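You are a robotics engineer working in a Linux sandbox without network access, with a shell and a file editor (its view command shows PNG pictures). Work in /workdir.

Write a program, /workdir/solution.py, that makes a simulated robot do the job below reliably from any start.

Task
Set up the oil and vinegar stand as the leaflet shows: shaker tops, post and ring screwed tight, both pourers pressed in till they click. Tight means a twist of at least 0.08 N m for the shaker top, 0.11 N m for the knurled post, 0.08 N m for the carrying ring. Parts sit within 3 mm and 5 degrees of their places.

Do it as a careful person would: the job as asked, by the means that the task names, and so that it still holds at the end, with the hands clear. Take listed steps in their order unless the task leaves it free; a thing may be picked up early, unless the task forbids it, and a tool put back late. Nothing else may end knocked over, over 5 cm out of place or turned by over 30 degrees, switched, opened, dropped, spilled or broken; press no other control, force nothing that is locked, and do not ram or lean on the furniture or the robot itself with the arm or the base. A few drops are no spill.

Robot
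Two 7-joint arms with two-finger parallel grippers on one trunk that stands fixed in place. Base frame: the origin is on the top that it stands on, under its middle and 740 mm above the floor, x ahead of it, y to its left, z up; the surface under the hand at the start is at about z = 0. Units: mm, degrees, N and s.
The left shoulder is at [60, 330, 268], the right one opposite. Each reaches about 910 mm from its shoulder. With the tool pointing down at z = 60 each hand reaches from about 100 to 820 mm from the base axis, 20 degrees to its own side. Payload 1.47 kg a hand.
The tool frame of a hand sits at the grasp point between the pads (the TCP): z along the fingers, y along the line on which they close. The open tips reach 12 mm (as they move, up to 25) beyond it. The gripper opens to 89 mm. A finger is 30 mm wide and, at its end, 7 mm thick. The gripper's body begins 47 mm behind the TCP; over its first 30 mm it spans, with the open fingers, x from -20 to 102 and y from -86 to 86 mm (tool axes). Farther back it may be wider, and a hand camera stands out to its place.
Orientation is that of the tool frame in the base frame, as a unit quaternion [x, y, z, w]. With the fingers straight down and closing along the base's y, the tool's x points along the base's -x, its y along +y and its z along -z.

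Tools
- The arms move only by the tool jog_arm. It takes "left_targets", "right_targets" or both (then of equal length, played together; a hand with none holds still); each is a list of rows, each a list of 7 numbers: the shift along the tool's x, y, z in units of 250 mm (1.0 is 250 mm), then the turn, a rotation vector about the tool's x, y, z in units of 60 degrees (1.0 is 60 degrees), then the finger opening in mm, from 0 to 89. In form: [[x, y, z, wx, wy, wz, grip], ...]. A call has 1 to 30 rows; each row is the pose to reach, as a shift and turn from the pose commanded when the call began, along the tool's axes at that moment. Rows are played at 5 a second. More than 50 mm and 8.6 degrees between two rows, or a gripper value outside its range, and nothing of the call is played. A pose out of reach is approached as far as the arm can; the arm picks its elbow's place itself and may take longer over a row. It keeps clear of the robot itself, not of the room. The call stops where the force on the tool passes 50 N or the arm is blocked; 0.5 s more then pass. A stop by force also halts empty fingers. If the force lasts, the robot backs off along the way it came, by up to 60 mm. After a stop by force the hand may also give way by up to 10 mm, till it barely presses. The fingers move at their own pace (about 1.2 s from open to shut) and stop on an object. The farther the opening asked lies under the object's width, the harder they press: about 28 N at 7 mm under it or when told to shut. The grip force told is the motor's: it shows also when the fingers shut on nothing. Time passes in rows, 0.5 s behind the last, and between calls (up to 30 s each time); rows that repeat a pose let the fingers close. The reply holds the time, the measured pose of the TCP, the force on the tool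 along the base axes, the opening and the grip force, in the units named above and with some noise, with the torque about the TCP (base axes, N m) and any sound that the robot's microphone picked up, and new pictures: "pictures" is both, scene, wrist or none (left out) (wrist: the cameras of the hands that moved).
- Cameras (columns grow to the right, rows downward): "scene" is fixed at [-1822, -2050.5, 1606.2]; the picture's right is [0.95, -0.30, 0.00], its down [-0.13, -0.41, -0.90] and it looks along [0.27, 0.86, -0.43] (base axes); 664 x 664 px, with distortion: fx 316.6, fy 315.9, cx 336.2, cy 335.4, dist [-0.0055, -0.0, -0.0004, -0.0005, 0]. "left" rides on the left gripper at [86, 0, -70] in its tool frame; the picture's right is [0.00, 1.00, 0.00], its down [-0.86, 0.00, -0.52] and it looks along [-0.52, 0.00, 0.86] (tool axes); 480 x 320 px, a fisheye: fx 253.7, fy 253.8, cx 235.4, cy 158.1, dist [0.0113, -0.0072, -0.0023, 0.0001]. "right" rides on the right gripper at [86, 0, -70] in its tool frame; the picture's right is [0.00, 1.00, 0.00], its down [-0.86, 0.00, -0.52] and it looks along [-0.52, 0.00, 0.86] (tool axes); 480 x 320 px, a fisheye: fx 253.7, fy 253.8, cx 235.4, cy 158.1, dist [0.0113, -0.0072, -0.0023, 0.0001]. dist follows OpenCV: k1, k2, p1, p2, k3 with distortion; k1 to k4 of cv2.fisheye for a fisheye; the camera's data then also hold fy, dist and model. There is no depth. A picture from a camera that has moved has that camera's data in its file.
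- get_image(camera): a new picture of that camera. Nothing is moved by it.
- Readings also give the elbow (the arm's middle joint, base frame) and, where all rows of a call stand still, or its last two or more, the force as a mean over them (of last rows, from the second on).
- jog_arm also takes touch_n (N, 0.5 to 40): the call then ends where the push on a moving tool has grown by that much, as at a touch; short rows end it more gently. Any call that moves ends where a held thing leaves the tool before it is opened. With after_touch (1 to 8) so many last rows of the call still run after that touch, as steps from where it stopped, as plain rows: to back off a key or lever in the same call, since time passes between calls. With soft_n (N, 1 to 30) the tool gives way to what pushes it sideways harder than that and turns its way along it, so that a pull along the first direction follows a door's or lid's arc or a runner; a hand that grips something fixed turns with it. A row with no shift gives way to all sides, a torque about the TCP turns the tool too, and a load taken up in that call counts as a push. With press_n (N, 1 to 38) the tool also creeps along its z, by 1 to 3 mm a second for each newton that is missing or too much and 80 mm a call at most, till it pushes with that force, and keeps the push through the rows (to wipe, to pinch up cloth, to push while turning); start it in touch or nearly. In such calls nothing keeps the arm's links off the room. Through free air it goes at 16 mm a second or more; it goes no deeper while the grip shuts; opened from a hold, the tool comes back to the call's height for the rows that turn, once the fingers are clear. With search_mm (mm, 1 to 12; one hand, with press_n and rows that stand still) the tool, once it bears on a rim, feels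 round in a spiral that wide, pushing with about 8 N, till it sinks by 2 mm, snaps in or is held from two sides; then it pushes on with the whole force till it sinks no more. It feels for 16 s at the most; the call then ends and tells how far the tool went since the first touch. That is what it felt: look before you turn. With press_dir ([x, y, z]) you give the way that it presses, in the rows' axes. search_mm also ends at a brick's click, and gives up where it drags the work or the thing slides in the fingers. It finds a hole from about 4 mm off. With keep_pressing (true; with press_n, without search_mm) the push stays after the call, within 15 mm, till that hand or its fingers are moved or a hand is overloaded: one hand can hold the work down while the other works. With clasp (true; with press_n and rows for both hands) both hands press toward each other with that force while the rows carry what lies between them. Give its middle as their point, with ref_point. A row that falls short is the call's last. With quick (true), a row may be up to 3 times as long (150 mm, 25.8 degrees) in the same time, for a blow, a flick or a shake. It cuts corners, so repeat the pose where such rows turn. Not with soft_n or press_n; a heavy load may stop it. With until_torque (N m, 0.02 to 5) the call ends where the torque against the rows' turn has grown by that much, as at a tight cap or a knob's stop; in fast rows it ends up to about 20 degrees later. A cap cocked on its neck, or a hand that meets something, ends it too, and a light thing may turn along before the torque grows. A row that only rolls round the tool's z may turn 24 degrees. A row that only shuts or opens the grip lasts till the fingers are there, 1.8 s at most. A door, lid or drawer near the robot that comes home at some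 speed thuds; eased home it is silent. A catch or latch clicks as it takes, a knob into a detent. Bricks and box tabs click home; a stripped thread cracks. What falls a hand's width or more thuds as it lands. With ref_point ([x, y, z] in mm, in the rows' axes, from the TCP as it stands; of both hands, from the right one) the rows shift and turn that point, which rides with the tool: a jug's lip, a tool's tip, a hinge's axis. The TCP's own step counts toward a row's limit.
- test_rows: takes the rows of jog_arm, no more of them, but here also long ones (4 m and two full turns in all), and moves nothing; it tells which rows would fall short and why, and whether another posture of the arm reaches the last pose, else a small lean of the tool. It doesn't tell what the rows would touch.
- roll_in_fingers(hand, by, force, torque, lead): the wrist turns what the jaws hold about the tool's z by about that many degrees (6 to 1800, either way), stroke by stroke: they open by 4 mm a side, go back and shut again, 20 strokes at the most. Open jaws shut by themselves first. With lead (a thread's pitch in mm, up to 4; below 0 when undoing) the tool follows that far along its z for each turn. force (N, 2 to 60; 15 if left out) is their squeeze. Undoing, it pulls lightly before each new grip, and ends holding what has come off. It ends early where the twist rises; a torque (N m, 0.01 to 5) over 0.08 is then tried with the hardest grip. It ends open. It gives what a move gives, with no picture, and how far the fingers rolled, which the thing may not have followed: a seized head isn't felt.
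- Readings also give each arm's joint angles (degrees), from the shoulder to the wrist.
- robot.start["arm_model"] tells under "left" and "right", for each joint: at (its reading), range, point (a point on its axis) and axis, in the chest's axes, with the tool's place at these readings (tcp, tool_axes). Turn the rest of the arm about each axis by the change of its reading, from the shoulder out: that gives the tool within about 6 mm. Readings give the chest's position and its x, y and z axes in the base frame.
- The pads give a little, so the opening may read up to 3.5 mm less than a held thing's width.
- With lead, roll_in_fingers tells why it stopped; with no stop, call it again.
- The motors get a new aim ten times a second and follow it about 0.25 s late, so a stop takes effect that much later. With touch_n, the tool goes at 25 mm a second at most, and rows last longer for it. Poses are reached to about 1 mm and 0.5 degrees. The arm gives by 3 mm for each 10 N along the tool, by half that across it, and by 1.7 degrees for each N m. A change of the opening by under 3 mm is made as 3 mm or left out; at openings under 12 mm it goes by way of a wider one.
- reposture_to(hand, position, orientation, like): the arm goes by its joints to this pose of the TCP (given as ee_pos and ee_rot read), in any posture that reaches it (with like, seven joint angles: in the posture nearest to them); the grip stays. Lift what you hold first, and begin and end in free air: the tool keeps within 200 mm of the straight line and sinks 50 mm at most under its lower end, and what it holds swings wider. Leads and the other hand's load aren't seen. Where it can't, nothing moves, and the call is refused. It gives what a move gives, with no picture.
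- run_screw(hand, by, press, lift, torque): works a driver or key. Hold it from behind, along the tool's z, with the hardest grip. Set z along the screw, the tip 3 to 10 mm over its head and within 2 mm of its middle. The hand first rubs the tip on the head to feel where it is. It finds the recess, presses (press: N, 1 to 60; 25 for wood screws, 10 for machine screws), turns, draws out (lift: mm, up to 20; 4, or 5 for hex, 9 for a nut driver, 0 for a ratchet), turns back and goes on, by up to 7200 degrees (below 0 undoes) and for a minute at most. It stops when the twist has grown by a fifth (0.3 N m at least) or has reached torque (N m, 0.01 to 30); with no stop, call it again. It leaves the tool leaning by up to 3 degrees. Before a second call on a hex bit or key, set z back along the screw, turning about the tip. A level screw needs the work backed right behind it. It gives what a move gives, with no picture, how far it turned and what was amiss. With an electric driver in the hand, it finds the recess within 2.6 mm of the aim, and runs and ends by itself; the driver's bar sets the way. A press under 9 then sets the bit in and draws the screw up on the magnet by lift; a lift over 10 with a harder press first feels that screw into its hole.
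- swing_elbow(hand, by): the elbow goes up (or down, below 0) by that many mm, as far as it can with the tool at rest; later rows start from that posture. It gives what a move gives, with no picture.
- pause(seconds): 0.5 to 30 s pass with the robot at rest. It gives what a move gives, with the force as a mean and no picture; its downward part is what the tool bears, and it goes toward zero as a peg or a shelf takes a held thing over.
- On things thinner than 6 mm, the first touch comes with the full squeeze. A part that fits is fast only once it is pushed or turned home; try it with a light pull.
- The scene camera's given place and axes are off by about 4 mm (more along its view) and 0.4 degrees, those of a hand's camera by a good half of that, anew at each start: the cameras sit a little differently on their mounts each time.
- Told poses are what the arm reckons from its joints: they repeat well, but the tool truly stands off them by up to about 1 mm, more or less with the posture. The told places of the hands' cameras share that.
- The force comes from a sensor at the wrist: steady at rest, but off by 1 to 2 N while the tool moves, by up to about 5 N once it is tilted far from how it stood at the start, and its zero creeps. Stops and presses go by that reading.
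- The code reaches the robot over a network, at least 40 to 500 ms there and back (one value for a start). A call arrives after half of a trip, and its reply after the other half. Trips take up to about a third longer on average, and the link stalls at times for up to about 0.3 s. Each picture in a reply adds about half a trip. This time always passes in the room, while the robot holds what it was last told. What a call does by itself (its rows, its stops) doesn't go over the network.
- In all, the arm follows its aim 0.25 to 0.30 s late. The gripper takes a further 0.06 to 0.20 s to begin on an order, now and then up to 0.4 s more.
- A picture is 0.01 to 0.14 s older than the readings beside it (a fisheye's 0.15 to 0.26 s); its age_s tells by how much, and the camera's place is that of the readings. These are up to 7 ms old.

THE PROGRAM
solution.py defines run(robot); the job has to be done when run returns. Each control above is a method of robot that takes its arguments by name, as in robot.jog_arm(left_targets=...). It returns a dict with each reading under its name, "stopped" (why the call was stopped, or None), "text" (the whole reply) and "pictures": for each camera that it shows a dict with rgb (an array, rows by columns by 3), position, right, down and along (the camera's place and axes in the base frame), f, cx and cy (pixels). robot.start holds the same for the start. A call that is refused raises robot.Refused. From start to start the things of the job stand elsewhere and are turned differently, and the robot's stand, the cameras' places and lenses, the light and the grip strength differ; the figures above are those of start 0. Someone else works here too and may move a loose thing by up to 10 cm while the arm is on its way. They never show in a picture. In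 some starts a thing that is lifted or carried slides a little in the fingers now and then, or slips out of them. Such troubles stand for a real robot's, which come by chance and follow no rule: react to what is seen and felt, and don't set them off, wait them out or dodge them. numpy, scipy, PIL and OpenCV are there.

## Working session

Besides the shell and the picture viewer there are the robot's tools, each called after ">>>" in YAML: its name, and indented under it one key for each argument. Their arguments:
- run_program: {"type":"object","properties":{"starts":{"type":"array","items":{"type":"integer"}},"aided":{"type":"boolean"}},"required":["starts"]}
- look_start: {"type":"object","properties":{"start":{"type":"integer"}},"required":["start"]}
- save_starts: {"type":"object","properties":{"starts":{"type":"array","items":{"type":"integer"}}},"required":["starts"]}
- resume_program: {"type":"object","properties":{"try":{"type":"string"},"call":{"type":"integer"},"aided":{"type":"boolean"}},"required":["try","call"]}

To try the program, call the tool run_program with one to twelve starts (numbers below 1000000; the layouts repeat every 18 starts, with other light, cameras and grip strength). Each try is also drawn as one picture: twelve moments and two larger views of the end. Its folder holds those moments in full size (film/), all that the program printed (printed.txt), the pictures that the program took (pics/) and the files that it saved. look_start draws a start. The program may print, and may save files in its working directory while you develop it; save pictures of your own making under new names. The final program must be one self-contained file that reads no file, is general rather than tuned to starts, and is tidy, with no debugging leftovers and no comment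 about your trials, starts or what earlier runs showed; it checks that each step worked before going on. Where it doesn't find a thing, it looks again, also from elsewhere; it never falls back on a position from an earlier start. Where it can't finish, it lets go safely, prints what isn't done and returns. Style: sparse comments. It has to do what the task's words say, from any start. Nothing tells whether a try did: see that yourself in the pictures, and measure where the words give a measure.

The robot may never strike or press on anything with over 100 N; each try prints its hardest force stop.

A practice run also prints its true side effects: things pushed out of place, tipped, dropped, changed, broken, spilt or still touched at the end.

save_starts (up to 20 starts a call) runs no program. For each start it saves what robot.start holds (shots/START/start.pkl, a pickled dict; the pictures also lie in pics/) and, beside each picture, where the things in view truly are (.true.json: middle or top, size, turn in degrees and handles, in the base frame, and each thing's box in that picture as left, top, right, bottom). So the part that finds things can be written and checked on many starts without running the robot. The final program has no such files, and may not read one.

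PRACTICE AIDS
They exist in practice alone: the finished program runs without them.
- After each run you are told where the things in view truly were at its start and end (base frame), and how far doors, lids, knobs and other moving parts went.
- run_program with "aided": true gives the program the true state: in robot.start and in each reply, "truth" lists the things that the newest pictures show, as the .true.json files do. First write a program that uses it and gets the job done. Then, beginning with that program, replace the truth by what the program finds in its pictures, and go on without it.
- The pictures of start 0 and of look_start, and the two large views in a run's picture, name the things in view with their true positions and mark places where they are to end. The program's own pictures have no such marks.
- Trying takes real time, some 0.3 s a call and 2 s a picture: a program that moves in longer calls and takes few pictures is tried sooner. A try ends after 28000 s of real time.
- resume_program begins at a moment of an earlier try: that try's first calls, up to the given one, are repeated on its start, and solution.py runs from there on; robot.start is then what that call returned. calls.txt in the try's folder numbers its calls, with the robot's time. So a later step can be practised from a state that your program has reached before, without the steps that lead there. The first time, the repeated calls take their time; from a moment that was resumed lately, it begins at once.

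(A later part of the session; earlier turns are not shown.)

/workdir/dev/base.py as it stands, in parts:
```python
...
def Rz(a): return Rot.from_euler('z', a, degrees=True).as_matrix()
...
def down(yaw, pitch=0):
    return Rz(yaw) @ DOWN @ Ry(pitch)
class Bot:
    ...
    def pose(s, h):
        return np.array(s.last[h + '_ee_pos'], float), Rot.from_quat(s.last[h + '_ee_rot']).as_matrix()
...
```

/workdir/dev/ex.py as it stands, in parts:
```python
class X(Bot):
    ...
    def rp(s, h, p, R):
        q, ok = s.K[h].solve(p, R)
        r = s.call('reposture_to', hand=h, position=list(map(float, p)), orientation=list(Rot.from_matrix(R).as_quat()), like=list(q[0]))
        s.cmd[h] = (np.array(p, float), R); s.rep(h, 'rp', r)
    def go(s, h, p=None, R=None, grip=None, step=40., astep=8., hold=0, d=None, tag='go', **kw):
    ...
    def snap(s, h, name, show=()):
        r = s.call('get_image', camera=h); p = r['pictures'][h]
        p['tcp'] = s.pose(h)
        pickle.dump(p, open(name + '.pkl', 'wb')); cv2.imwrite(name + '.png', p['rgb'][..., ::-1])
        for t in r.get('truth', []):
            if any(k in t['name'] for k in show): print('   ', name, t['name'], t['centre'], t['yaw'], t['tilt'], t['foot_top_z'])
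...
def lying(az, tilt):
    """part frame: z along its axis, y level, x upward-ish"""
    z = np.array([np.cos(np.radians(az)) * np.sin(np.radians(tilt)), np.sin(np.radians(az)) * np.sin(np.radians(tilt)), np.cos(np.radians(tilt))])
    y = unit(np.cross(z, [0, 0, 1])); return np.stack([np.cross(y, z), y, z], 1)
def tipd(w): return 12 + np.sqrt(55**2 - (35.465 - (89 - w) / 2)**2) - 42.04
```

View /tmp/m.png

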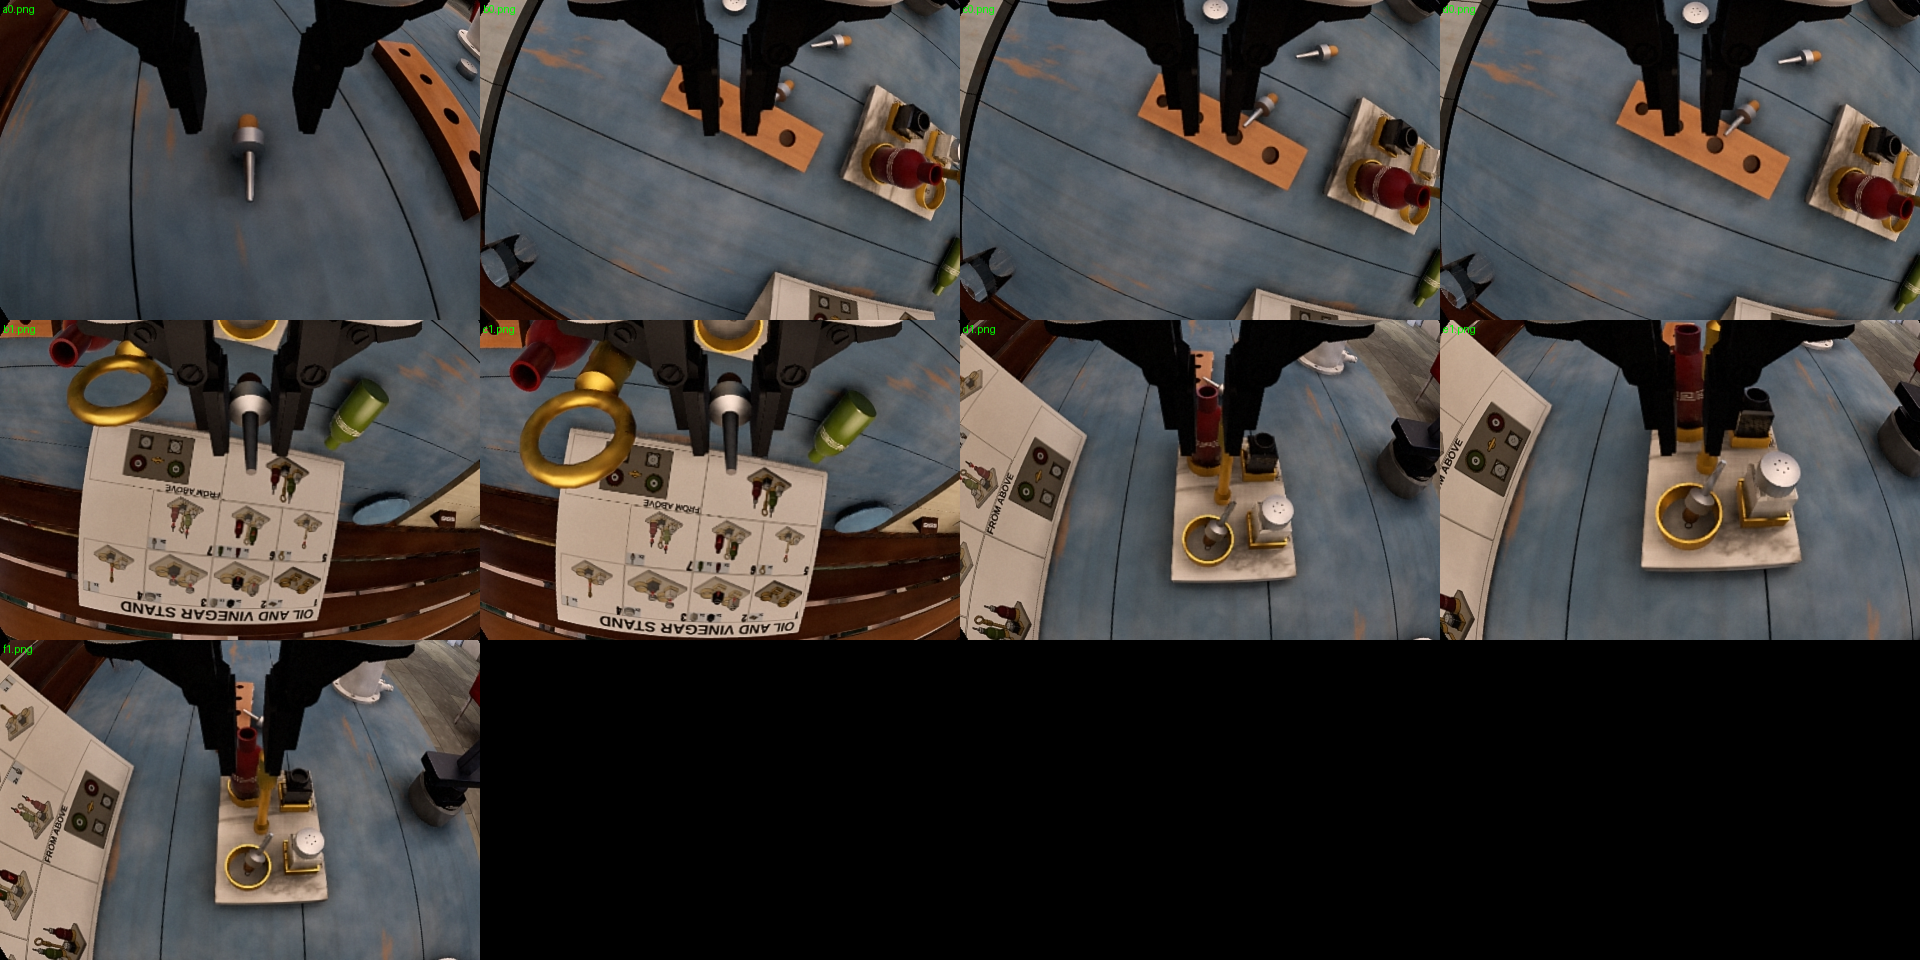

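```bash
cd /workdir; ls; ls dev runs; cat dev/base.py dev/kin.py dev/ex.py dev/cam.py dev/mk.sh dev/last.sh dev/mont.py
```

```text
dev
pics
runs
shots
solution.py
start0
dev:
base.py
cam.py
e1.py
ex.py
kin.py
last.sh
mk.sh
mont.py
t1.py
t2.py
t3.py

runs:
002_start7
003_start3
004_start3
005_start3
006_start3
007_start3
008_start3
009_start3
010_start3
011_start3
012_start3
import numpy as np, cv2, time, pickle
from scipy.spatial.transform import Rotation as Rot
np.set_printoptions(precision=2, suppress=True, linewidth=200)
CAM_P = np.array([86., 0, -70])
def unit(v):
    v = np.asarray(v, float); return v / np.linalg.norm(v)
def Rz(a): return Rot.from_euler('z', a, degrees=True).as_matrix()
def Ry(a): return Rot.from_euler('y', a, degrees=True).as_matrix()
def Rx(a): return Rot.from_euler('x', a, degrees=True).as_matrix()
DOWN = np.diag([-1., 1, -1])
def down(yaw, pitch=0):
    return Rz(yaw) @ DOWN @ Ry(pitch)
class Bot:
    def __init__(s, robot):
        s.r = robot; s.last = robot.start; s.grip = {h: robot.start[h + '_width'] for h in ('left', 'right')}
        s.grip = {h: 89. if g > 86 else g for h, g in s.grip.items()}
        s.n = 0
    def pose(s, h):
        return np.array(s.last[h + '_ee_pos'], float), Rot.from_quat(s.last[h + '_ee_rot']).as_matrix()
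    def call(s, name, **kw):
        r = getattr(s.r, name)(**kw)
        if 'left_ee_pos' in r or 'right_ee_pos' in r:
            s.last = {**s.last, **r}
        s.n += 1
        return r
    def move(s, h, p=None, R=None, grip=None, step=45., astep=8., verbose=True, hold=0, **kw):
        p0, R0 = s.pose(h)
        p = p0 if p is None else np.asarray(p, float); R = R0 if R is None else R
        if grip is not None: s.grip[h] = float(grip)
        while True:
            p0, R0 = s.pose(h)
            d = R0.T @ (p - p0); w = Rot.from_matrix(R0.T @ R).as_rotvec(degrees=True)
            n = max(1, int(np.ceil(max(np.linalg.norm(d) / step, np.linalg.norm(w) / astep))))
            m = min(n, 30 - hold)
            rows = [[*(d * k / n / 250), *(w * k / n / 60), s.grip[h]] for k in range(1, m + 1)]
            rows += [rows[-1]] * hold
            r = s.call('jog_arm', **{h + '_targets': [[float(x) for x in a] for a in rows]}, **{'pictures': 'none', **kw})
            if m == n or r['stopped']: break
        p1, R1 = s.pose(h)
        if verbose:
            print('move', h, p, '->', p1, 'err', np.round(np.linalg.norm(p1 - p), 1), np.round(np.degrees(Rot.from_matrix(R1.T @ R).magnitude()), 1), 'q', s.last[h + '_joint angles'], 'w', s.last[h + '_width'], 'F', s.last[h + '_wrist_force'], r['stopped'], 't', r['clock'])
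        return r
    def pic(s, h):
        r = s.call('get_image', camera=h)
        return r['pictures'][h]
    def look(s, h, target, dist, az, el, **kw):
        """camera looks at target from the given distance; az: heading of the view, el: pitch below horizontal"""
        R = down(az, -(90 - el - 31.1))
        along = R @ np.array([-0.5165, 0, 0.8564])
        c = np.asarray(target, float) - along * dist
        s.move(h, c - R @ CAM_P, R, **kw)
        return s.pic(h)
def skew(a):
    return np.array([[0, -a[2], a[1]], [a[2], 0, -a[0]], [-a[1], a[0], 0]])

class Kin:
    def __init__(s, start, h):
        m = start['arm_model'][h]
        C = np.array(start['chest axes'], float).T; c = np.array(start['chest position'], float)
        s.q0 = np.array(m['at']); s.lim = np.array(m['range'])
        s.pt = np.array(m['point']) @ C.T + c
        s.ax = np.array([unit(a) for a in m['axis']]) @ C.T
        s.tcp = C @ m['tcp'] + c
        s.R = C @ np.array(m['tool_axes']).T
        s.K = np.array([skew(a) for a in s.ax]); s.K2 = s.K @ s.K
        s.sign = np.sign(s.ax[0, 2])
    def fk(s, q):
        q = np.atleast_2d(q); n = len(q); a = np.radians(q - s.q0)
        R = np.tile(np.eye(3), (n, 1, 1)); t = np.zeros((n, 3)); P = np.empty((n, 7, 3)); A = np.empty((n, 7, 3))
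        for i in range(7):
            P[:, i] = R @ s.pt[i] + t; A[:, i] = R @ s.ax[i]
            R = R @ (np.eye(3) + np.sin(a[:, i, None, None]) * s.K[i] + (1 - np.cos(a[:, i, None, None])) * s.K2[i])
            t = P[:, i] - R @ s.pt[i]
        return R @ s.tcp + t, R @ s.R, P, A
    def ik(s, p, R, q, free3=False, n=25):
        p = np.atleast_2d(p); R = R.reshape(-1, 3, 3); q = np.array(np.broadcast_to(q, (len(p), 7)), float)
        for _ in range(n):
            p1, R1, P, A = s.fk(q)
            e = np.hstack([(p - p1) / 300, Rot.from_matrix(R @ R1.transpose(0, 2, 1)).as_rotvec()])
            if np.abs(e).max() < 1e-4: break
            J = np.concatenate([np.cross(A, p1[:, None] - P) / 300, A], 2)
            if not free3: J[:, 2] = 0
            dq = (J @ np.linalg.solve(J.transpose(0, 2, 1) @ J + 2e-3 * np.eye(6), e[..., None]))[..., 0]
            q += np.degrees(dq / np.maximum(1, np.abs(dq).max(1, keepdims=True) / .5))
        return q, np.abs(e).max(1) < 2e-3
    def solve(s, p, R):
        p = np.atleast_2d(p); R = R.reshape(-1, 3, 3)
        w = p - 247 * R[:, :, 2] - s.pt[0]
        az = np.degrees(np.arctan2(w[:, 1], w[:, 0]))
        q = np.tile([0., 0, 0, 105, 0, 75, 0], (len(p), 1)); q[:, 0] = az * s.sign
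        _, R1, _, A = s.fk(q)
        D = R1.transpose(0, 2, 1) @ R
        q[:, 6] = np.degrees(np.arctan2(D[:, 1, 0] - D[:, 0, 1], D[:, 0, 0] + D[:, 1, 1])) * np.sign(np.sum(A[:, 6] * R1[:, :, 2], 1))
        q, ok = s.ik(p, R, q)
        q = (q + 180) % 360 - 180
        return q, ok & np.all((q > s.lim[:, 0] + 3) & (q < s.lim[:, 1] - 3), 1)
class X(Bot):
    def __init__(s, robot):
        super().__init__(robot)
        s.K = {h: Kin(ST3, h) for h in ('left', 'right')}
        s.cmd = {h: s.pose(h) for h in ('left', 'right')}
    def rep(s, h, tag, r):
        L = s.last
        extra = {k: v for k, v in r.items() if not k.startswith(('left_', 'right_', 'chest', 'left joints', 'right joints')) and k not in ('text', 'pictures', 'truth', 'clock', 'stopped') and not k.startswith('stopped')}
        R = s.pose(h)[1]
        print(s.n, tag, L[h + '_ee_pos'], 'z', np.round(R[:, 2], 3), 'yaw %.1f' % np.degrees(np.arctan2(-R[0, 1], R[1, 1])), 'w', L[h + '_width'], L[h + '_finger_force'], 'F', L[h + '_wrist_force'], 'T', L[h + '_wrist_torque'], (r['stopped'] or '')[:110], extra or '', 'q', np.round(L[h + '_joint angles']).astype(int), 't', L['clock'])
    def rp(s, h, p, R):
        q, ok = s.K[h].solve(p, R)
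        r = s.call('reposture_to', hand=h, position=list(map(float, p)), orientation=list(Rot.from_matrix(R).as_quat()), like=list(q[0]))
        s.cmd[h] = (np.array(p, float), R); s.rep(h, 'rp', r)
    def go(s, h, p=None, R=None, grip=None, step=40., astep=8., hold=0, d=None, tag='go', **kw):
        p0, R0 = s.cmd[h]
        p = p0 if p is None else np.asarray(p, float); R = R0 if R is None else R
        if d is not None: p = p + d
        if grip is not None: s.grip[h] = float(grip)
        dd = R0.T @ (p - p0); w = Rot.from_matrix(R0.T @ R).as_rotvec(degrees=True)
        n = max(1, int(np.ceil(max(np.linalg.norm(dd) / step, np.linalg.norm(w) / astep))))
        rows = [[*(dd * k / n / 250), *(w * k / n / 60), s.grip[h]] for k in range(1, n + 1)]
        rows += [rows[-1]] * hold
        r = s.call('jog_arm', **{h + '_targets': [[float(x) for x in a] for a in rows]}, **{'pictures': 'none', **kw})
        s.cmd[h] = s.pose(h) if r['stopped'] or 'press_n' in kw or 'soft_n' in kw else (p, R)
        s.rep(h, tag, r)
        return r
    def roll(s, h, **kw):
        r = s.call('roll_in_fingers', hand=h, **kw); s.cmd[h] = s.pose(h); s.grip[h] = s.last[h + '_width']; s.rep(h, 'roll %s' % kw, r); return r
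    def snap(s, h, name, show=()):
        r = s.call('get_image', camera=h); p = r['pictures'][h]
        p['tcp'] = s.pose(h)
        pickle.dump(p, open(name + '.pkl', 'wb')); cv2.imwrite(name + '.png', p['rgb'][..., ::-1])
        for t in r.get('truth', []):
            if any(k in t['name'] for k in show): print('   ', name, t['name'], t['centre'], t['yaw'], t['tilt'], t['foot_top_z'])
    def see(s, h, target, dist, az, el):
        R = down(az, -(90 - el - 31.1))
        c = np.asarray(target, float) - R @ np.array([-0.5165, 0, 0.8564]) * dist
        return c - R @ CAM_P, R
ST3 = pickle.load(open('/workdir/shots/3/start.pkl', 'rb'))
def lying(az, tilt):
    """part frame: z along its axis, y level, x upward-ish"""
    z = np.array([np.cos(np.radians(az)) * np.sin(np.radians(tilt)), np.sin(np.radians(az)) * np.sin(np.radians(tilt)), np.cos(np.radians(tilt))])
    y = unit(np.cross(z, [0, 0, 1])); return np.stack([np.cross(y, z), y, z], 1)
def tipd(w): return 12 + np.sqrt(55**2 - (35.465 - (89 - w) / 2)**2) - 42.04
import numpy as np, cv2, json, pickle
def axes(p): return np.array([p['right'], p['down'], p['along']], float).T
def proj(p, P):
    X = (np.asarray(P, float) - p['position']) @ axes(p)
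    r = np.hypot(X[..., 0], X[..., 1]) + 1e-9
    t = np.arctan2(r, X[..., 2]); k = p['dist']; t2 = t * t
    if p.get('model') == 'fisheye':
        td = t * (1 + t2 * (k[0] + t2 * (k[1] + t2 * (k[2] + t2 * k[3]))))
        td = np.where(t > 1.3, 10, td)
    else:
        q = np.tan(np.minimum(t, 1.4)); td = q * (1 + k[0] * q * q + k[1] * q**4)
    return np.stack([p['f'] * td * X[..., 0] / r + p['cx'], p['fy'] * td * X[..., 1] / r + p['cy']], -1)
def ray(p, uv):
    uv = np.asarray(uv, float)
    x = (uv[..., 0] - p['cx']) / p['f']; y = (uv[..., 1] - p['cy']) / p['fy']
    td = np.hypot(x, y) + 1e-12; t = td.copy(); k = p['dist']
    for _ in range(8):
        t2 = t * t
        t = td / (1 + t2 * (k[0] + t2 * (k[1] + t2 * (k[2] + t2 * k[3]))))
    return np.stack([np.sin(t) * x / td, np.sin(t) * y / td, np.cos(t)], -1) @ axes(p).T
def hit(p, uv, z):
    d = ray(p, uv); return p['position'] + d * ((z - p['position'][2]) / d[..., 2])[..., None]
def truth(s):
    seen = {}
    for c in ['scene', 'left', 'right']:
        for t in json.load(open(f'/workdir/shots/{s}/pics/000_{c}.true.json'))['things']: seen[(t['name'], tuple(t['centre']))] = t
    return list(seen.values())
#!/bin/bash
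cd /workdir/dev; cat "$@" > /workdir/solution.py
#!/bin/bash
cd /workdir/runs; ls -d [0-9]* | sort -n | tail -1
import sys, glob
from PIL import Image, ImageDraw
# usage: mont.py cols scale rot files...
cols=int(sys.argv[1]); sc=float(sys.argv[2]); rot=int(sys.argv[3]); fs=sys.argv[4:]
ims=[Image.open(f).convert('RGB') for f in fs]
ims=[im.rotate(rot,expand=True).resize((int(im.width*sc),int(im.height*sc)),Image.BICUBIC) for im in ims]
w=max(i.width for i in ims); h=max(i.height for i in ims)
W=Image.new('RGB',(w*cols,h*((len(ims)+cols-1)//cols)))
for i,(im,f) in enumerate(zip(ims,fs)):
    ImageDraw.Draw(im).text((3,3),f.split('/')[-1],fill=(0,255,0))
    W.paste(im,((i%cols)*w,(i//cols)*h))
W.save('/tmp/m.png')
```

```bash
cd /workdir; cat dev/e1.py; cat runs/012_start3/calls.txt | tail -50; cat runs/012_start3/printed.txt | head -120
```

```text
def run(robot):
    b = X(robot)
    b.rp('left', [300, 330, 330], down(180))
    h = 'right'
    for k, (x, y, az, tx, ty, side) in enumerate(((542, -191, 78, 335, -8, 200), (210, -130, -52, 336, 108, 150))):
        Rp = lying(az, 90); o = np.array([x, y, 11.]) - 31 * Rp[:, 2]
        g = o + 32 * Rp[:, 2]
        R = down(az + 180, 0)
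        p = g + [0, 0, tipd(22) + 2 - g[2]]
        b.rp(h, p + [0, 0, 290], R)
        b.go(h, p + [0, 0, 50], grip=45, hold=2); b.snap(h, 'a%d' % k, ['pourer'])
        b.go(h, p, step=15, hold=2)
        b.go(h, grip=10)
        p1, R1 = b.pose(h); Rh, ph = R1.T @ Rp, R1.T @ (o - p1)
        b.go(h, d=[0, 0, 280])
        if k == 1: side = 195
        Rt = Rz(side) @ Rh.T; pt = np.array([tx, ty, 136]) - Rt @ ph
        b.rp(h, pt + [0, 0, 160], Rt)
        b.go(h, pt + [0, 0, 8], hold=2); b.snap(h, 'b%d' % k, ['pourer'])
        b.go(h, pt + [0, 0, -17], step=1, touch_n=4); b.snap(h, 'c%d' % k, ['pourer'])
        if k == 0:
            for i in range(8): b.go(h, d=[0, 0, -1.5], hold=2)
            b.snap(h, 'd%d' % k, ['pourer'])
        b.go(h, grip=35)
        b.go(h, d=[0, 0, 160]); 
        if k == 1:
            b.rp(h, [tx, ty, 300], down(270))
            b.go(h, [tx, ty, 225], grip=13, hold=2); b.snap(h, 'd%d' % k, ['pourer'])
            b.go(h, [tx, ty, 190], hold=2)
            b.go(h, [tx, ty, 170], step=1, touch_n=3)
            for i in range(9): b.go(h, d=[0, 0, -1.5], hold=2)
            b.snap(h, 'e%d' % k, ['pourer'])
            b.go(h, d=[0, 0, 100]); b.snap(h, 'f%d' % k, ['pourer'])
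166 402.5 s get_image
167 404.4 s jog_arm
168 405.9 s jog_arm
169 407.9 s jog_arm
170 410.6 s reposture_to
171 412.4 s jog_arm
172 412.4 s get_image
173 418.0 s jog_arm
174 418.1 s get_image
175 419.3 s jog_arm
176 420.5 s jog_arm
177 421.6 s jog_arm
178 422.8 s jog_arm
179 424.0 s jog_arm
180 425.2 s jog_arm
181 426.4 s jog_arm
182 427.5 s jog_arm
183 427.6 s get_image
184 428.8 s jog_arm
185 430.3 s jog_arm
186 432.4 s reposture_to
187 434.6 s jog_arm
188 434.6 s get_image
189 436.4 s jog_arm
190 437.8 s jog_arm
191 439.8 s jog_arm
192 442.6 s reposture_to
193 444.4 s jog_arm
194 444.5 s get_image
195 450.3 s jog_arm
196 450.3 s get_image
197 451.6 s jog_arm
198 452.9 s jog_arm
199 457.1 s reposture_to
200 458.4 s jog_arm
201 458.5 s get_image
202 459.7 s jog_arm
203 464.2 s jog_arm
204 465.4 s jog_arm
205 466.6 s jog_arm
206 467.8 s jog_arm
207 469.0 s jog_arm
208 470.1 s jog_arm
209 471.3 s jog_arm
210 472.5 s jog_arm
211 473.7 s jog_arm
212 474.8 s jog_arm
213 474.9 s get_image
214 476.1 s jog_arm
215 476.1 s get_image
1 rp [301.0, 328.9, 330.1] z [ 0.    0.01 -1.  ] yaw 179.9 w 39.6 0.0 F [-0.3, 0.1, 0.2] T [-0.02, -0.04, -0.01]   q [  0 -47   0 138   0  89   0] t 398.4
2 rp [542.8, -189.4, 317.0] z [-0.   -0.01 -1.  ] yaw -101.9 w 40.5 0.0 F [-0.4, 0.1, -0.4] T [0.0, -0.05, 0.0]   q [ 13   5   4  97  -1  79 -61] t 400.3
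3 go [542.3, -189.7, 76.9] z [ 0.  0. -1.] yaw -102.0 w 45.2 0.0 F [-0.1, 0.1, -0.2] T [-0.02, 0.0, 0.0]   q [ 16  18   0 120   0  41 -62] t 402.5
    a0 pourer [542.0, -191.0, 11.0] -102.0 90 [0.0, 22.0]
    a0 pourer [210.0, -130.0, 11.0] 128.0 90 [0.0, 22.0]
5 go [542.4, -190.1, 26.7] z [ 0.  0. -1.] yaw -102.0 w 45.2 0.1 F [-0.3, 0.2, -0.3] T [-0.03, -0.03, 0.0]   q [ 16  24   0 121   0  34 -62] t 404.4
6 go [542.3, -190.1, 26.7] z [ 0.  0. -1.] yaw -102.0 w 21.6 27.6 F [-0.3, 0.2, -0.3] T [-0.02, -0.02, 0.0]   q [ 16  24   0 121   0  34 -62] t 405.9
7 go [541.4, -190.2, 307.8] z [-0.  0. -1.] yaw -102.0 w 21.6 27.5 F [0.1, 0.0, -0.6] T [0.01, 0.03, -0.01]   q [ 15   4   2  99   0  77 -62] t 407.9
8 rp [472.4, -171.9, 308.4] z [ 0.56  0.23 -0.8 ] yaw -157.3 w 10.4 0.1 F [0.0, 0.3, -0.7] T [-0.01, -0.05, -0.03] stopped (right hand): the held thing left the tool; the commanded pose is now the measured one {'heard': 'thud'} q [ 43 -34 -22 148 -24  28  15] t 410.6
9 go [360.4, -219.8, 216.5] z [ 0.56  0.23 -0.8 ] yaw -157.4 w 10.4 0.1 F [0.0, 0.0, -0.6] T [0.02, -0.03, 0.0]   q [ 31 -61 -20 177 -29  28  15] t 412.4
    b0 pourer [315.0, -173.0, 18.0] -151.0 67 [-8.0, 43.0]
    b0 pourer [210.0, -130.0, 11.0] 128.0 90 [0.0, 22.0]
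11 go [342.6, -227.7, 201.8] z [ 0.55  0.23 -0.8 ] yaw -157.4 w 10.4 0.0 F [0.1, 0.3, -0.3] T [-0.02, 0.01, -0.02]   q [ 32 -70 -25 181 -37  33  18] t 418.0
    c0 pourer [315.0, -173.0, 18.0] -151.0 67 [-8.0, 43.0]
    c0 pourer [210.0, -130.0, 11.0] 128.0 90 [0.0, 22.0]
13 go [341.0, -227.9, 201.0] z [ 0.56  0.23 -0.8 ] yaw -157.4 w 10.4 0.1 F [0.1, 0.1, -0.3] T [-0.01, 0.0, -0.01]   q [ 34 -71 -27 181 -40  34  20] t 419.3
14 go [340.4, -228.6, 199.8] z [ 0.56  0.23 -0.8 ] yaw -157.4 w 10.4 0.1 F [-0.1, 0.2, -0.3] T [-0.01, -0.02, -0.01]   q [ 35 -72 -29 181 -43  36  22] t 420.5
15 go [339.0, -228.7, 198.7] z [ 0.56  0.23 -0.8 ] yaw -157.4 w 10.4 0.0 F [0.0, -0.2, -0.3] T [0.03, 0.0, 0.01]   q [ 36 -73 -31 181 -46  37  23] t 421.6
16 go [338.2, -229.8, 198.5] z [ 0.56  0.23 -0.8 ] yaw -157.4 w 10.4 0.1 F [0.1, -0.1, -0.4] T [0.03, -0.01, 0.01]   q [ 37 -74 -33 181 -48  38  24] t 422.8
17 go [336.7, -229.8, 197.5] z [ 0.56  0.23 -0.8 ] yaw -157.4 w 10.4 0.0 F [-0.1, 0.1, -0.3] T [0.01, -0.02, -0.01]   q [ 39 -76 -35 181 -51  40  26] t 424.0
18 go [336.1, -230.4, 196.6] z [ 0.56  0.23 -0.8 ] yaw -157.4 w 10.4 0.1 F [0.1, 0.1, -0.3] T [0.0, 0.0, -0.01]   q [ 40 -77 -37 181 -54  42  28] t 425.2
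19 go [334.6, -230.7, 195.5] z [ 0.56  0.23 -0.8 ] yaw -157.4 w 10.4 0.0 F [-0.1, 0.1, -0.4] T [0.0, -0.03, -0.01]   q [ 42 -79 -39 181 -56  44  29] t 426.4
20 go [333.6, -231.5, 195.1] z [ 0.56  0.23 -0.8 ] yaw -157.4 w 10.4 0.0 F [-0.2, 0.1, -0.4] T [0.0, -0.05, -0.01]   q [ 43 -81 -40 181 -58  46  30] t 427.5
    d0 pourer [315.0, -173.0, 18.0] -151.0 67 [-8.0, 43.0]
    d0 pourer [210.0, -130.0, 11.0] 128.0 90 [0.0, 22.0]
22 go [333.6, -231.5, 195.0] z [ 0.56  0.23 -0.8 ] yaw -157.4 w 35.1 0.0 F [-0.2, 0.1, -0.3] T [0.0, -0.04, -0.01]   q [ 43 -81 -40 181 -58  46  30] t 428.8
23 go [451.4, -181.9, 291.1] z [ 0.55  0.23 -0.8 ] yaw -157.4 w 35.1 0.0 F [-0.3, 0.1, -0.5] T [0.01, -0.06, -0.03]   q [ 67 -48 -42 150 -54  40  36] t 430.3
24 rp [210.5, -130.2, 316.6] z [ 0.  0. -1.] yaw 128.0 w 35.1 0.0 F [0.0, 0.1, -0.5] T [0.0, 0.01, -0.01]   q [ 50 -46   2 140   2  86 103] t 432.4
25 go [210.1, -131.1, 77.1] z [-0. -0. -1.] yaw 128.0 w 45.2 0.1 F [-0.2, 0.1, -0.4] T [-0.02, -0.01, 0.0]   q [ 50 -29   4 172   3  37 103] t 434.6
    a1 pourer [315.0, -173.0, 18.0] -151.0 67 [-8.0, 43.0]
    a1 pourer [210.0, -130.0, 11.0] 128.0 90 [0.0, 22.0]
27 go [210.1, -130.6, 26.7] z [ 0. -0. -1.] yaw 128.0 w 45.2 0.0 F [-0.2, 0.2, -0.3] T [-0.02, -0.01, 0.0]   q [ 49 -15   5 173   4  21 103] t 436.4
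28 go [210.1, -130.6, 26.7] z [ 0. -0. -1.] yaw 128.0 w 21.6 28.0 F [-0.3, 0.1, -0.3] T [-0.02, -0.02, 0.0]   q [ 49 -15   5 173   4  21 103] t 437.8
29 go [210.8, -131.2, 306.7] z [-0. -0. -1.] yaw 128.0 w 21.6 28.0 F [-0.3, -0.2, -0.4] T [0.03, -0.05, -0.01]   q [ 50 -46   2 142   2  85 103] t 439.8
30 rp [320.8, 103.5, 327.5] z [ 0.97  0.26 -0.  ] yaw -165.0 w 21.1 27.0 F [-0.2, 0.0, -0.4] T [0.01, -0.03, -0.01]   q [  78   -6    5  140 -105   74  136] t 442.6
31 go [321.0, 103.8, 175.2] z [0.97 0.26 0.  ] yaw -165.0 w 21.1 27.5 F [-0.4, 0.1, -0.6] T [0.02, -0.05, -0.04]   q [  82   18    3  139 -109   83  158] t 444.4
    b1 pourer [315.0, -173.0, 18.0] -151.0 67 [-8.0, 43.0]
    b1 pourer [335.0, 108.0, 174.0] -154.0 0 [143.0, 205.0]
33 go [320.9, 103.4, 150.9] z [0.96 0.26 0.  ] yaw -164.9 w 21.1 27.3 F [-0.4, 0.0, -0.4] T [0.02, -0.02, -0.01]   q [  82   22    3  138 -109   85  161] t 450.3
    c1 pourer [315.0, -173.0, 18.0] -151.0 67 [-8.0, 43.0]
    c1 pourer [335.0, 107.0, 150.0] -154.0 0 [119.0, 181.0]
35 go [320.9, 103.4, 150.9] z [0.96 0.26 0.  ] yaw -164.9 w 35.1 0.0 F [-0.5, 0.0, -0.3] T [0.02, -0.03, -0.02]  {'heard': 'thud'} q [  82   22    3  138 -109   85  161] t 451.6
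36 go [320.8, 103.3, 310.8] z [ 0.97  0.26 -0.  ] yaw -165.0 w 35.1 0.1 F [-0.4, -0.1, -0.8] T [0.04, -0.1, -0.02]   q [  79   -4    5  141 -106   75  138] t 452.9
37 rp [335.8, 108.0, 300.0] z [-0.  0. -1.] yaw -90.2 w 35.1 0.1 F [-0.4, 0.1, -0.6] T [0.0, -0.04, -0.01]   q [ 58   8  -1  96   0  77 -32] t 457.1
38 go [336.4, 107.8, 225.4] z [-0.  0. -1.] yaw -90.2 w 13.2 0.1 F [-0.3, 0.1, -0.5] T [-0.01, -0.03, 0.0]   q [ 58   9   0 106   0  65 -32] t 458.4
    d1 pourer [315.0, -173.0, 18.0] -151.0 67 [-8.0, 43.0]
    d1 pourer [322.0, 95.0, 49.0] -163.0 35 [15.0, 82.0]
40 go [336.1, 107.4, 190.1] z [-0.  0. -1.] yaw -90.2 w 13.2 0.0 F [-0.2, 0.2, -0.4] T [-0.03, -0.02, 0.0]   q [ 58  11   0 110   0  59 -32] t 459.7
41 go [336.5, 107.8, 170.4] z [-0.  0. -1.] yaw -90.2 w 13.2 0.0 F [-0.1, 0.1, -0.4] T [0.0, 0.0, 0.0]   q [ 57  12   0 111   0  56 -32] t 464.2
42 go [336.5, 108.1, 168.4] z [-0.  0. -1.] yaw -90.2 w 13.2 0.0 F [-0.4, 0.0, -0.5] T [0.0, -0.05, 0.0]   q [ 57  13   0 111   0  56 -32] t 465.4
43 go [336.6, 107.9, 167.3] z [-0.  0. -1.] yaw -90.2 w 13.2 0.0 F [-0.3, 0.1, -0.3] T [0.0, -0.03, 0.0]   q [ 57  13   0 112   0  56 -32] t 466.6
44 go [336.1, 107.4, 165.3] z [-0.  0. -1.] yaw -90.2 w 13.2 0.1 F [-0.3, 0.3, -0.3] T [-0.04, -0.03, 0.0]   q [ 57  13   0 112   0  56 -32] t 467.8
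45 go [336.1, 107.5, 163.9] z [-0.  0. -1.] yaw -90.2 w 13.2 0.0 F [-0.5, 0.2, -0.2] T [-0.02, -0.06, 0.0]   q [ 57  13   0 112   0  56 -32] t 469.0
46 go [336.1, 107.6, 162.3] z [-0.  0. -1.] yaw -90.2 w 13.2 0.1 F [-0.3, 0.0, -0.5] T [0.0, -0.03, -0.01]   q [ 57  13   0 112   0  55 -32] t 470.1
47 go [336.1, 107.7, 161.0] z [-0.  0. -1.] yaw -90.2 w 13.2 0.1 F [-0.5, 0.2, -0.4] T [-0.02, -0.05, 0.0]   q [ 57  13   0 112   0  55 -32] t 471.3
48 go [336.3, 107.5, 160.2] z [-0.  0. -1.] yaw -90.2 w 13.2 0.0 F [-0.6, 0.2, -0.5] T [-0.02, -0.06, 0.0]   q [ 57  13   0 112   0  55 -32] t 472.5
49 go [336.3, 107.8, 157.9] z [-0.  0. -1.] yaw -90.2 w 13.2 0.1 F [-0.5, 0.0, -0.5] T [0.0, -0.06, 0.01]   q [ 57  13   0 112   0  55 -32] t 473.7
50 go [336.4, 107.7, 156.9] z [-0.  0. -1.] yaw -90.2 w 13.2 0.2 F [-0.3, 0.3, -0.2] T [-0.04, -0.04, -0.01]   q [ 57  13   0 112   0  54 -32] t 474.8
    e1 pourer [315.0, -173.0, 18.0] -151.0 67 [-8.0, 43.0]
    e1 pourer [322.0, 95.0, 49.0] -163.0 35 [15.0, 82.0]
52 go [335.7, 107.3, 257.2] z [-0.  0. -1.] yaw -90.2 w 13.2 0.1 F [-0.5, 0.5, -0.4] T [-0.06, -0.05, 0.01]   q [ 56   8   1 102   0  70 -32] t 476.1
    f1 pourer [315.0, -173.0, 18.0] -151.0 67 [-8.0, 43.0]
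    f1 pourer [322.0, 95.0, 49.0] -163.0 35 [15.0, 82.0]
```

```bash
cd /workdir; tail -30 runs/011_start3/printed.txt | cut -c1-260; ls runs/011_start3 runs/011_start3/pics | head -80; cat > dev/e1.py <<'EOF'
def run(robot):
    b = X(robot)
    b.snap('left', 'l0', ['bottle', 'plinth'])
    b.go('left', d=[0, 0, 150]); b.snap('left', 'l1', ['bottle', 'plinth'])
    b.rp('left', [300, 330, 450], down(180))
    h = 'right'
    for k, (x, y, az, tx, ty, side) in enumerate(((542, -191, 78, 335, -8, 200), (210, -130, -52, 336, 108, 150))):
        Rp = lying(az, 90); o = np.array([x, y, 11.]) - 31 * Rp[:, 2]
        g = o + 32 * Rp[:, 2]
        R = down(az + 180, 0)
        p = g + [0, 0, tipd(22) + 2 - g[2]]
        b.rp(h, p + [0, 0, 350], R)
        b.go(h, p + [0, 0, 50], grip=45, hold=2); b.snap(h, 'a%d' % k, ['pourer', 'bottle'])
        b.go(h, p, step=15, hold=2)
        b.go(h, grip=10)
        p1, R1 = b.pose(h); Rh, ph = R1.T @ Rp, R1.T @ (o - p1)
        b.go(h, d=[0, 0, 280])
        if k == 1: side = 195
        Rt = Rz(side) @ Rh.T; pt = np.array([tx, ty, 136]) - Rt @ ph
        b.rp(h, pt + [0, 0, 160], Rt)
        if b.last['stopped']: return
        b.go(h, pt + [0, 0, 8], hold=2); b.snap(h, 'b%d' % k, ['pourer', 'bottle'])
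        b.go(h, pt + [0, 0, -17], step=1, touch_n=4); b.snap(h, 'c%d' % k, ['pourer', 'bottle'])
        return
EOF
dev/mk.sh base.py kin.py ex.py e1.py
```

```text
41 go [338.7, 269.9, 200.2] z [-0. -0. -1.] yaw -180.0 w 22.0 27.9 F [0.2, 0.1, -1.3] T [-0.03, 0.03, 0.0]   q [ 11 -36   1 154   1  63  12] t 360.1
    d270 oil bottle [339.0, 270.0, 136.0] 158.0 0 [77.0, 194.0]
    d270 vinegar bottle [395.0, 381.0, 58.0] -55.0 0 [0.0, 116.0]
43 go [339.1, 270.0, 344.8] z [-0. -0. -1.] yaw -180.0 w 22.0 28.0 F [0.0, 0.0, -1.1] T [-0.01, 0.0, 0.01]   q [ 11 -37   1 130   1  87  12] t 361.9
44 go [335.4, 108.1, 345.1] z [ 0.  0. -1.] yaw -90.2 w 22.0 28.1 F [0.1, 0.5, -1.1] T [-0.07, 0.02, 0.0]   q [ -8 -31  35 120  17  86 112] t 364.9
45 go [334.7, 108.3, 169.8] z [ 0.  0. -1.] yaw -90.2 w 22.0 27.8 F [-0.2, 0.2, -0.9] T [-0.03, -0.03, 0.0]   q [ -7 -26  44 145  21  56 112] t 366.9
    e270 oil bottle [335.0, 109.0, 105.0] -114.0 0 [47.0, 163.0]
47 go [335.7, 108.0, 142.8] z [ 0.  0. -1.] yaw -90.2 w 22.0 28.2 F [-0.7, 0.4, 1.1] T [0.0, 0.07, 0.01] stopped in row 16 (left hand): the force on the tool changed by as much as was asked; the commanded pose now l  q [ -8 -22  46 147  20  50 113] t 370.9
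    f270 oil bottle [336.0, 108.0, 78.0] -115.0 0 [20.0, 136.0]
49 go [335.7, 108.0, 142.7] z [ 0.  0. -1.] yaw -90.1 w 40.5 0.0 F [0.0, 0.3, 0.4] T [-0.05, 0.0, 0.01]   q [ -8 -22  46 147  20  50 113] t 372.1
50 go [334.0, 108.7, 300.0] z [ 0.  0. -1.] yaw -90.1 w 40.5 0.0 F [-0.4, 0.1, 0.3] T [-0.03, -0.06, 0.0]   q [ -6 -32  36 128  18  79 111] t 373.6
51 rp [395.1, 380.9, 280.3] z [ 0. -0. -1.] yaw -180.0 w 40.5 0.0 F [-0.2, 0.0, 0.3] T [-0.01, -0.03, 0.0]   q [ -8 -27   0 134   0  73  -9] t 376.8
52 go [395.1, 381.0, 169.8] z [-0.  0. -1.] yaw 180.0 w 50.4 0.1 F [0.0, 0.1, 0.7] T [-0.02, 0.01, 0.0]   q [ -8 -21   0 148   0  53  -8] t 378.3
    c90 oil bottle [336.0, 108.0, 78.0] -114.0 0 [20.0, 136.0]
    c90 vinegar bottle [395.0, 381.0, 58.0] -55.0 0 [0.0, 116.0]
54 go [394.6, 381.2, 122.7] z [-0.  0. -1.] yaw 180.0 w 50.4 0.0 F [-0.1, 0.1, 0.5] T [-0.02, -0.02, 0.0]   q [ -8 -16   0 152   0  44  -8] t 380.0
55 go [394.5, 381.2, 122.5] z [-0. -0. -1.] yaw -180.0 w 22.0 27.9 F [-0.1, 0.2, 0.7] T [-0.04, -0.03, 0.0]   q [ -8 -16   0 152   0  44  -8] t 381.8
56 go [394.6, 380.8, 200.0] z [-0.  0. -1.] yaw 180.0 w 22.0 28.5 F [0.0, 0.3, -1.0] T [-0.05, 0.0, 0.0]   q [ -8 -24   0 145   0  59  -8] t 383.1
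    d90 oil bottle [336.0, 108.0, 78.0] -114.0 0 [20.0, 136.0]
    d90 vinegar bottle [395.0, 381.0, 135.0] -60.0 0 [77.0, 193.0]
58 go [394.9, 380.7, 345.1] z [-0.  0. -1.] yaw 180.0 w 22.0 28.1 F [-0.2, 0.2, -1.2] T [-0.03, -0.04, 0.0]   q [ -8 -27   0 123   0  84  -8] t 385.0
59 go [334.7, -8.4, 344.7] z [ 0. -0. -1.] yaw 89.8 w 22.0 27.6 F [0.0, 0.3, -1.0] T [-0.05, -0.01, 0.0]   q [ 24 -10  24 107   4  81 -42] t 388.1
60 go [335.0, -7.7, 170.1] z [ 0.  0. -1.] yaw 90.0 w 22.0 27.1 F [0.0, 0.1, -1.2] T [-0.02, -0.01, 0.0]   q [ 25  -3  26 130   1  53 -40] t 390.1
    e90 oil bottle [336.0, 108.0, 78.0] -114.0 0 [20.0, 136.0]
    e90 vinegar bottle [335.0, -8.0, 105.0] -150.0 0 [47.0, 163.0]
62 go [335.2, -8.4, 143.2] z [-0.  0. -1.] yaw 90.0 w 22.0 27.8 F [-0.5, 0.6, 0.7] T [-0.01, 0.0, 0.0] stopped in row 16 (left hand): the force on the tool changed by as much as was asked; the commanded pose now l  q [ 25   0  26 132   0  48 -39] t 394.1
    f90 oil bottle [336.0, 108.0, 78.0] -114.0 0 [20.0, 136.0]
    f90 vinegar bottle [335.0, -8.0, 78.0] -150.0 0 [20.0, 136.0]
64 go [335.2, -8.4, 143.1] z [-0.  0. -1.] yaw 90.0 w 40.5 0.1 F [0.0, 0.2, 0.2] T [-0.03, 0.0, 0.0]   q [ 25   0  26 132   0  48 -39] t 395.3
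65 go [334.0, -6.7, 299.8] z [ 0.  0. -1.] yaw 90.0 w 40.5 0.0 F [-0.2, 0.3, 0.0] T [-0.03, -0.03, 0.0]   q [ 24 -10  24 114   4  74 -43] t 396.7
runs/011_start3:
a.pkl
a.png
b.pkl
b.png
c270.pkl
c270.png
c90.pkl
c90.png
calls.txt
d270.pkl
d270.png
d90.pkl
d90.png
e270.pkl
e270.png
e90.pkl
e90.png
f270.pkl
f270.png
f90.pkl
f90.png
film
film.png
pics
printed.txt
solution.py

runs/011_start3/pics:
126_right.json
126_right.png
157_right.json
157_right.png
163_left.json
163_left.png
168_left.json
168_left.png
172_left.json
172_left.png
174_left.json
174_left.png
180_left.json
180_left.png
184_left.json
184_left.png
188_left.json
188_left.png
190_left.json
190_left.png
```

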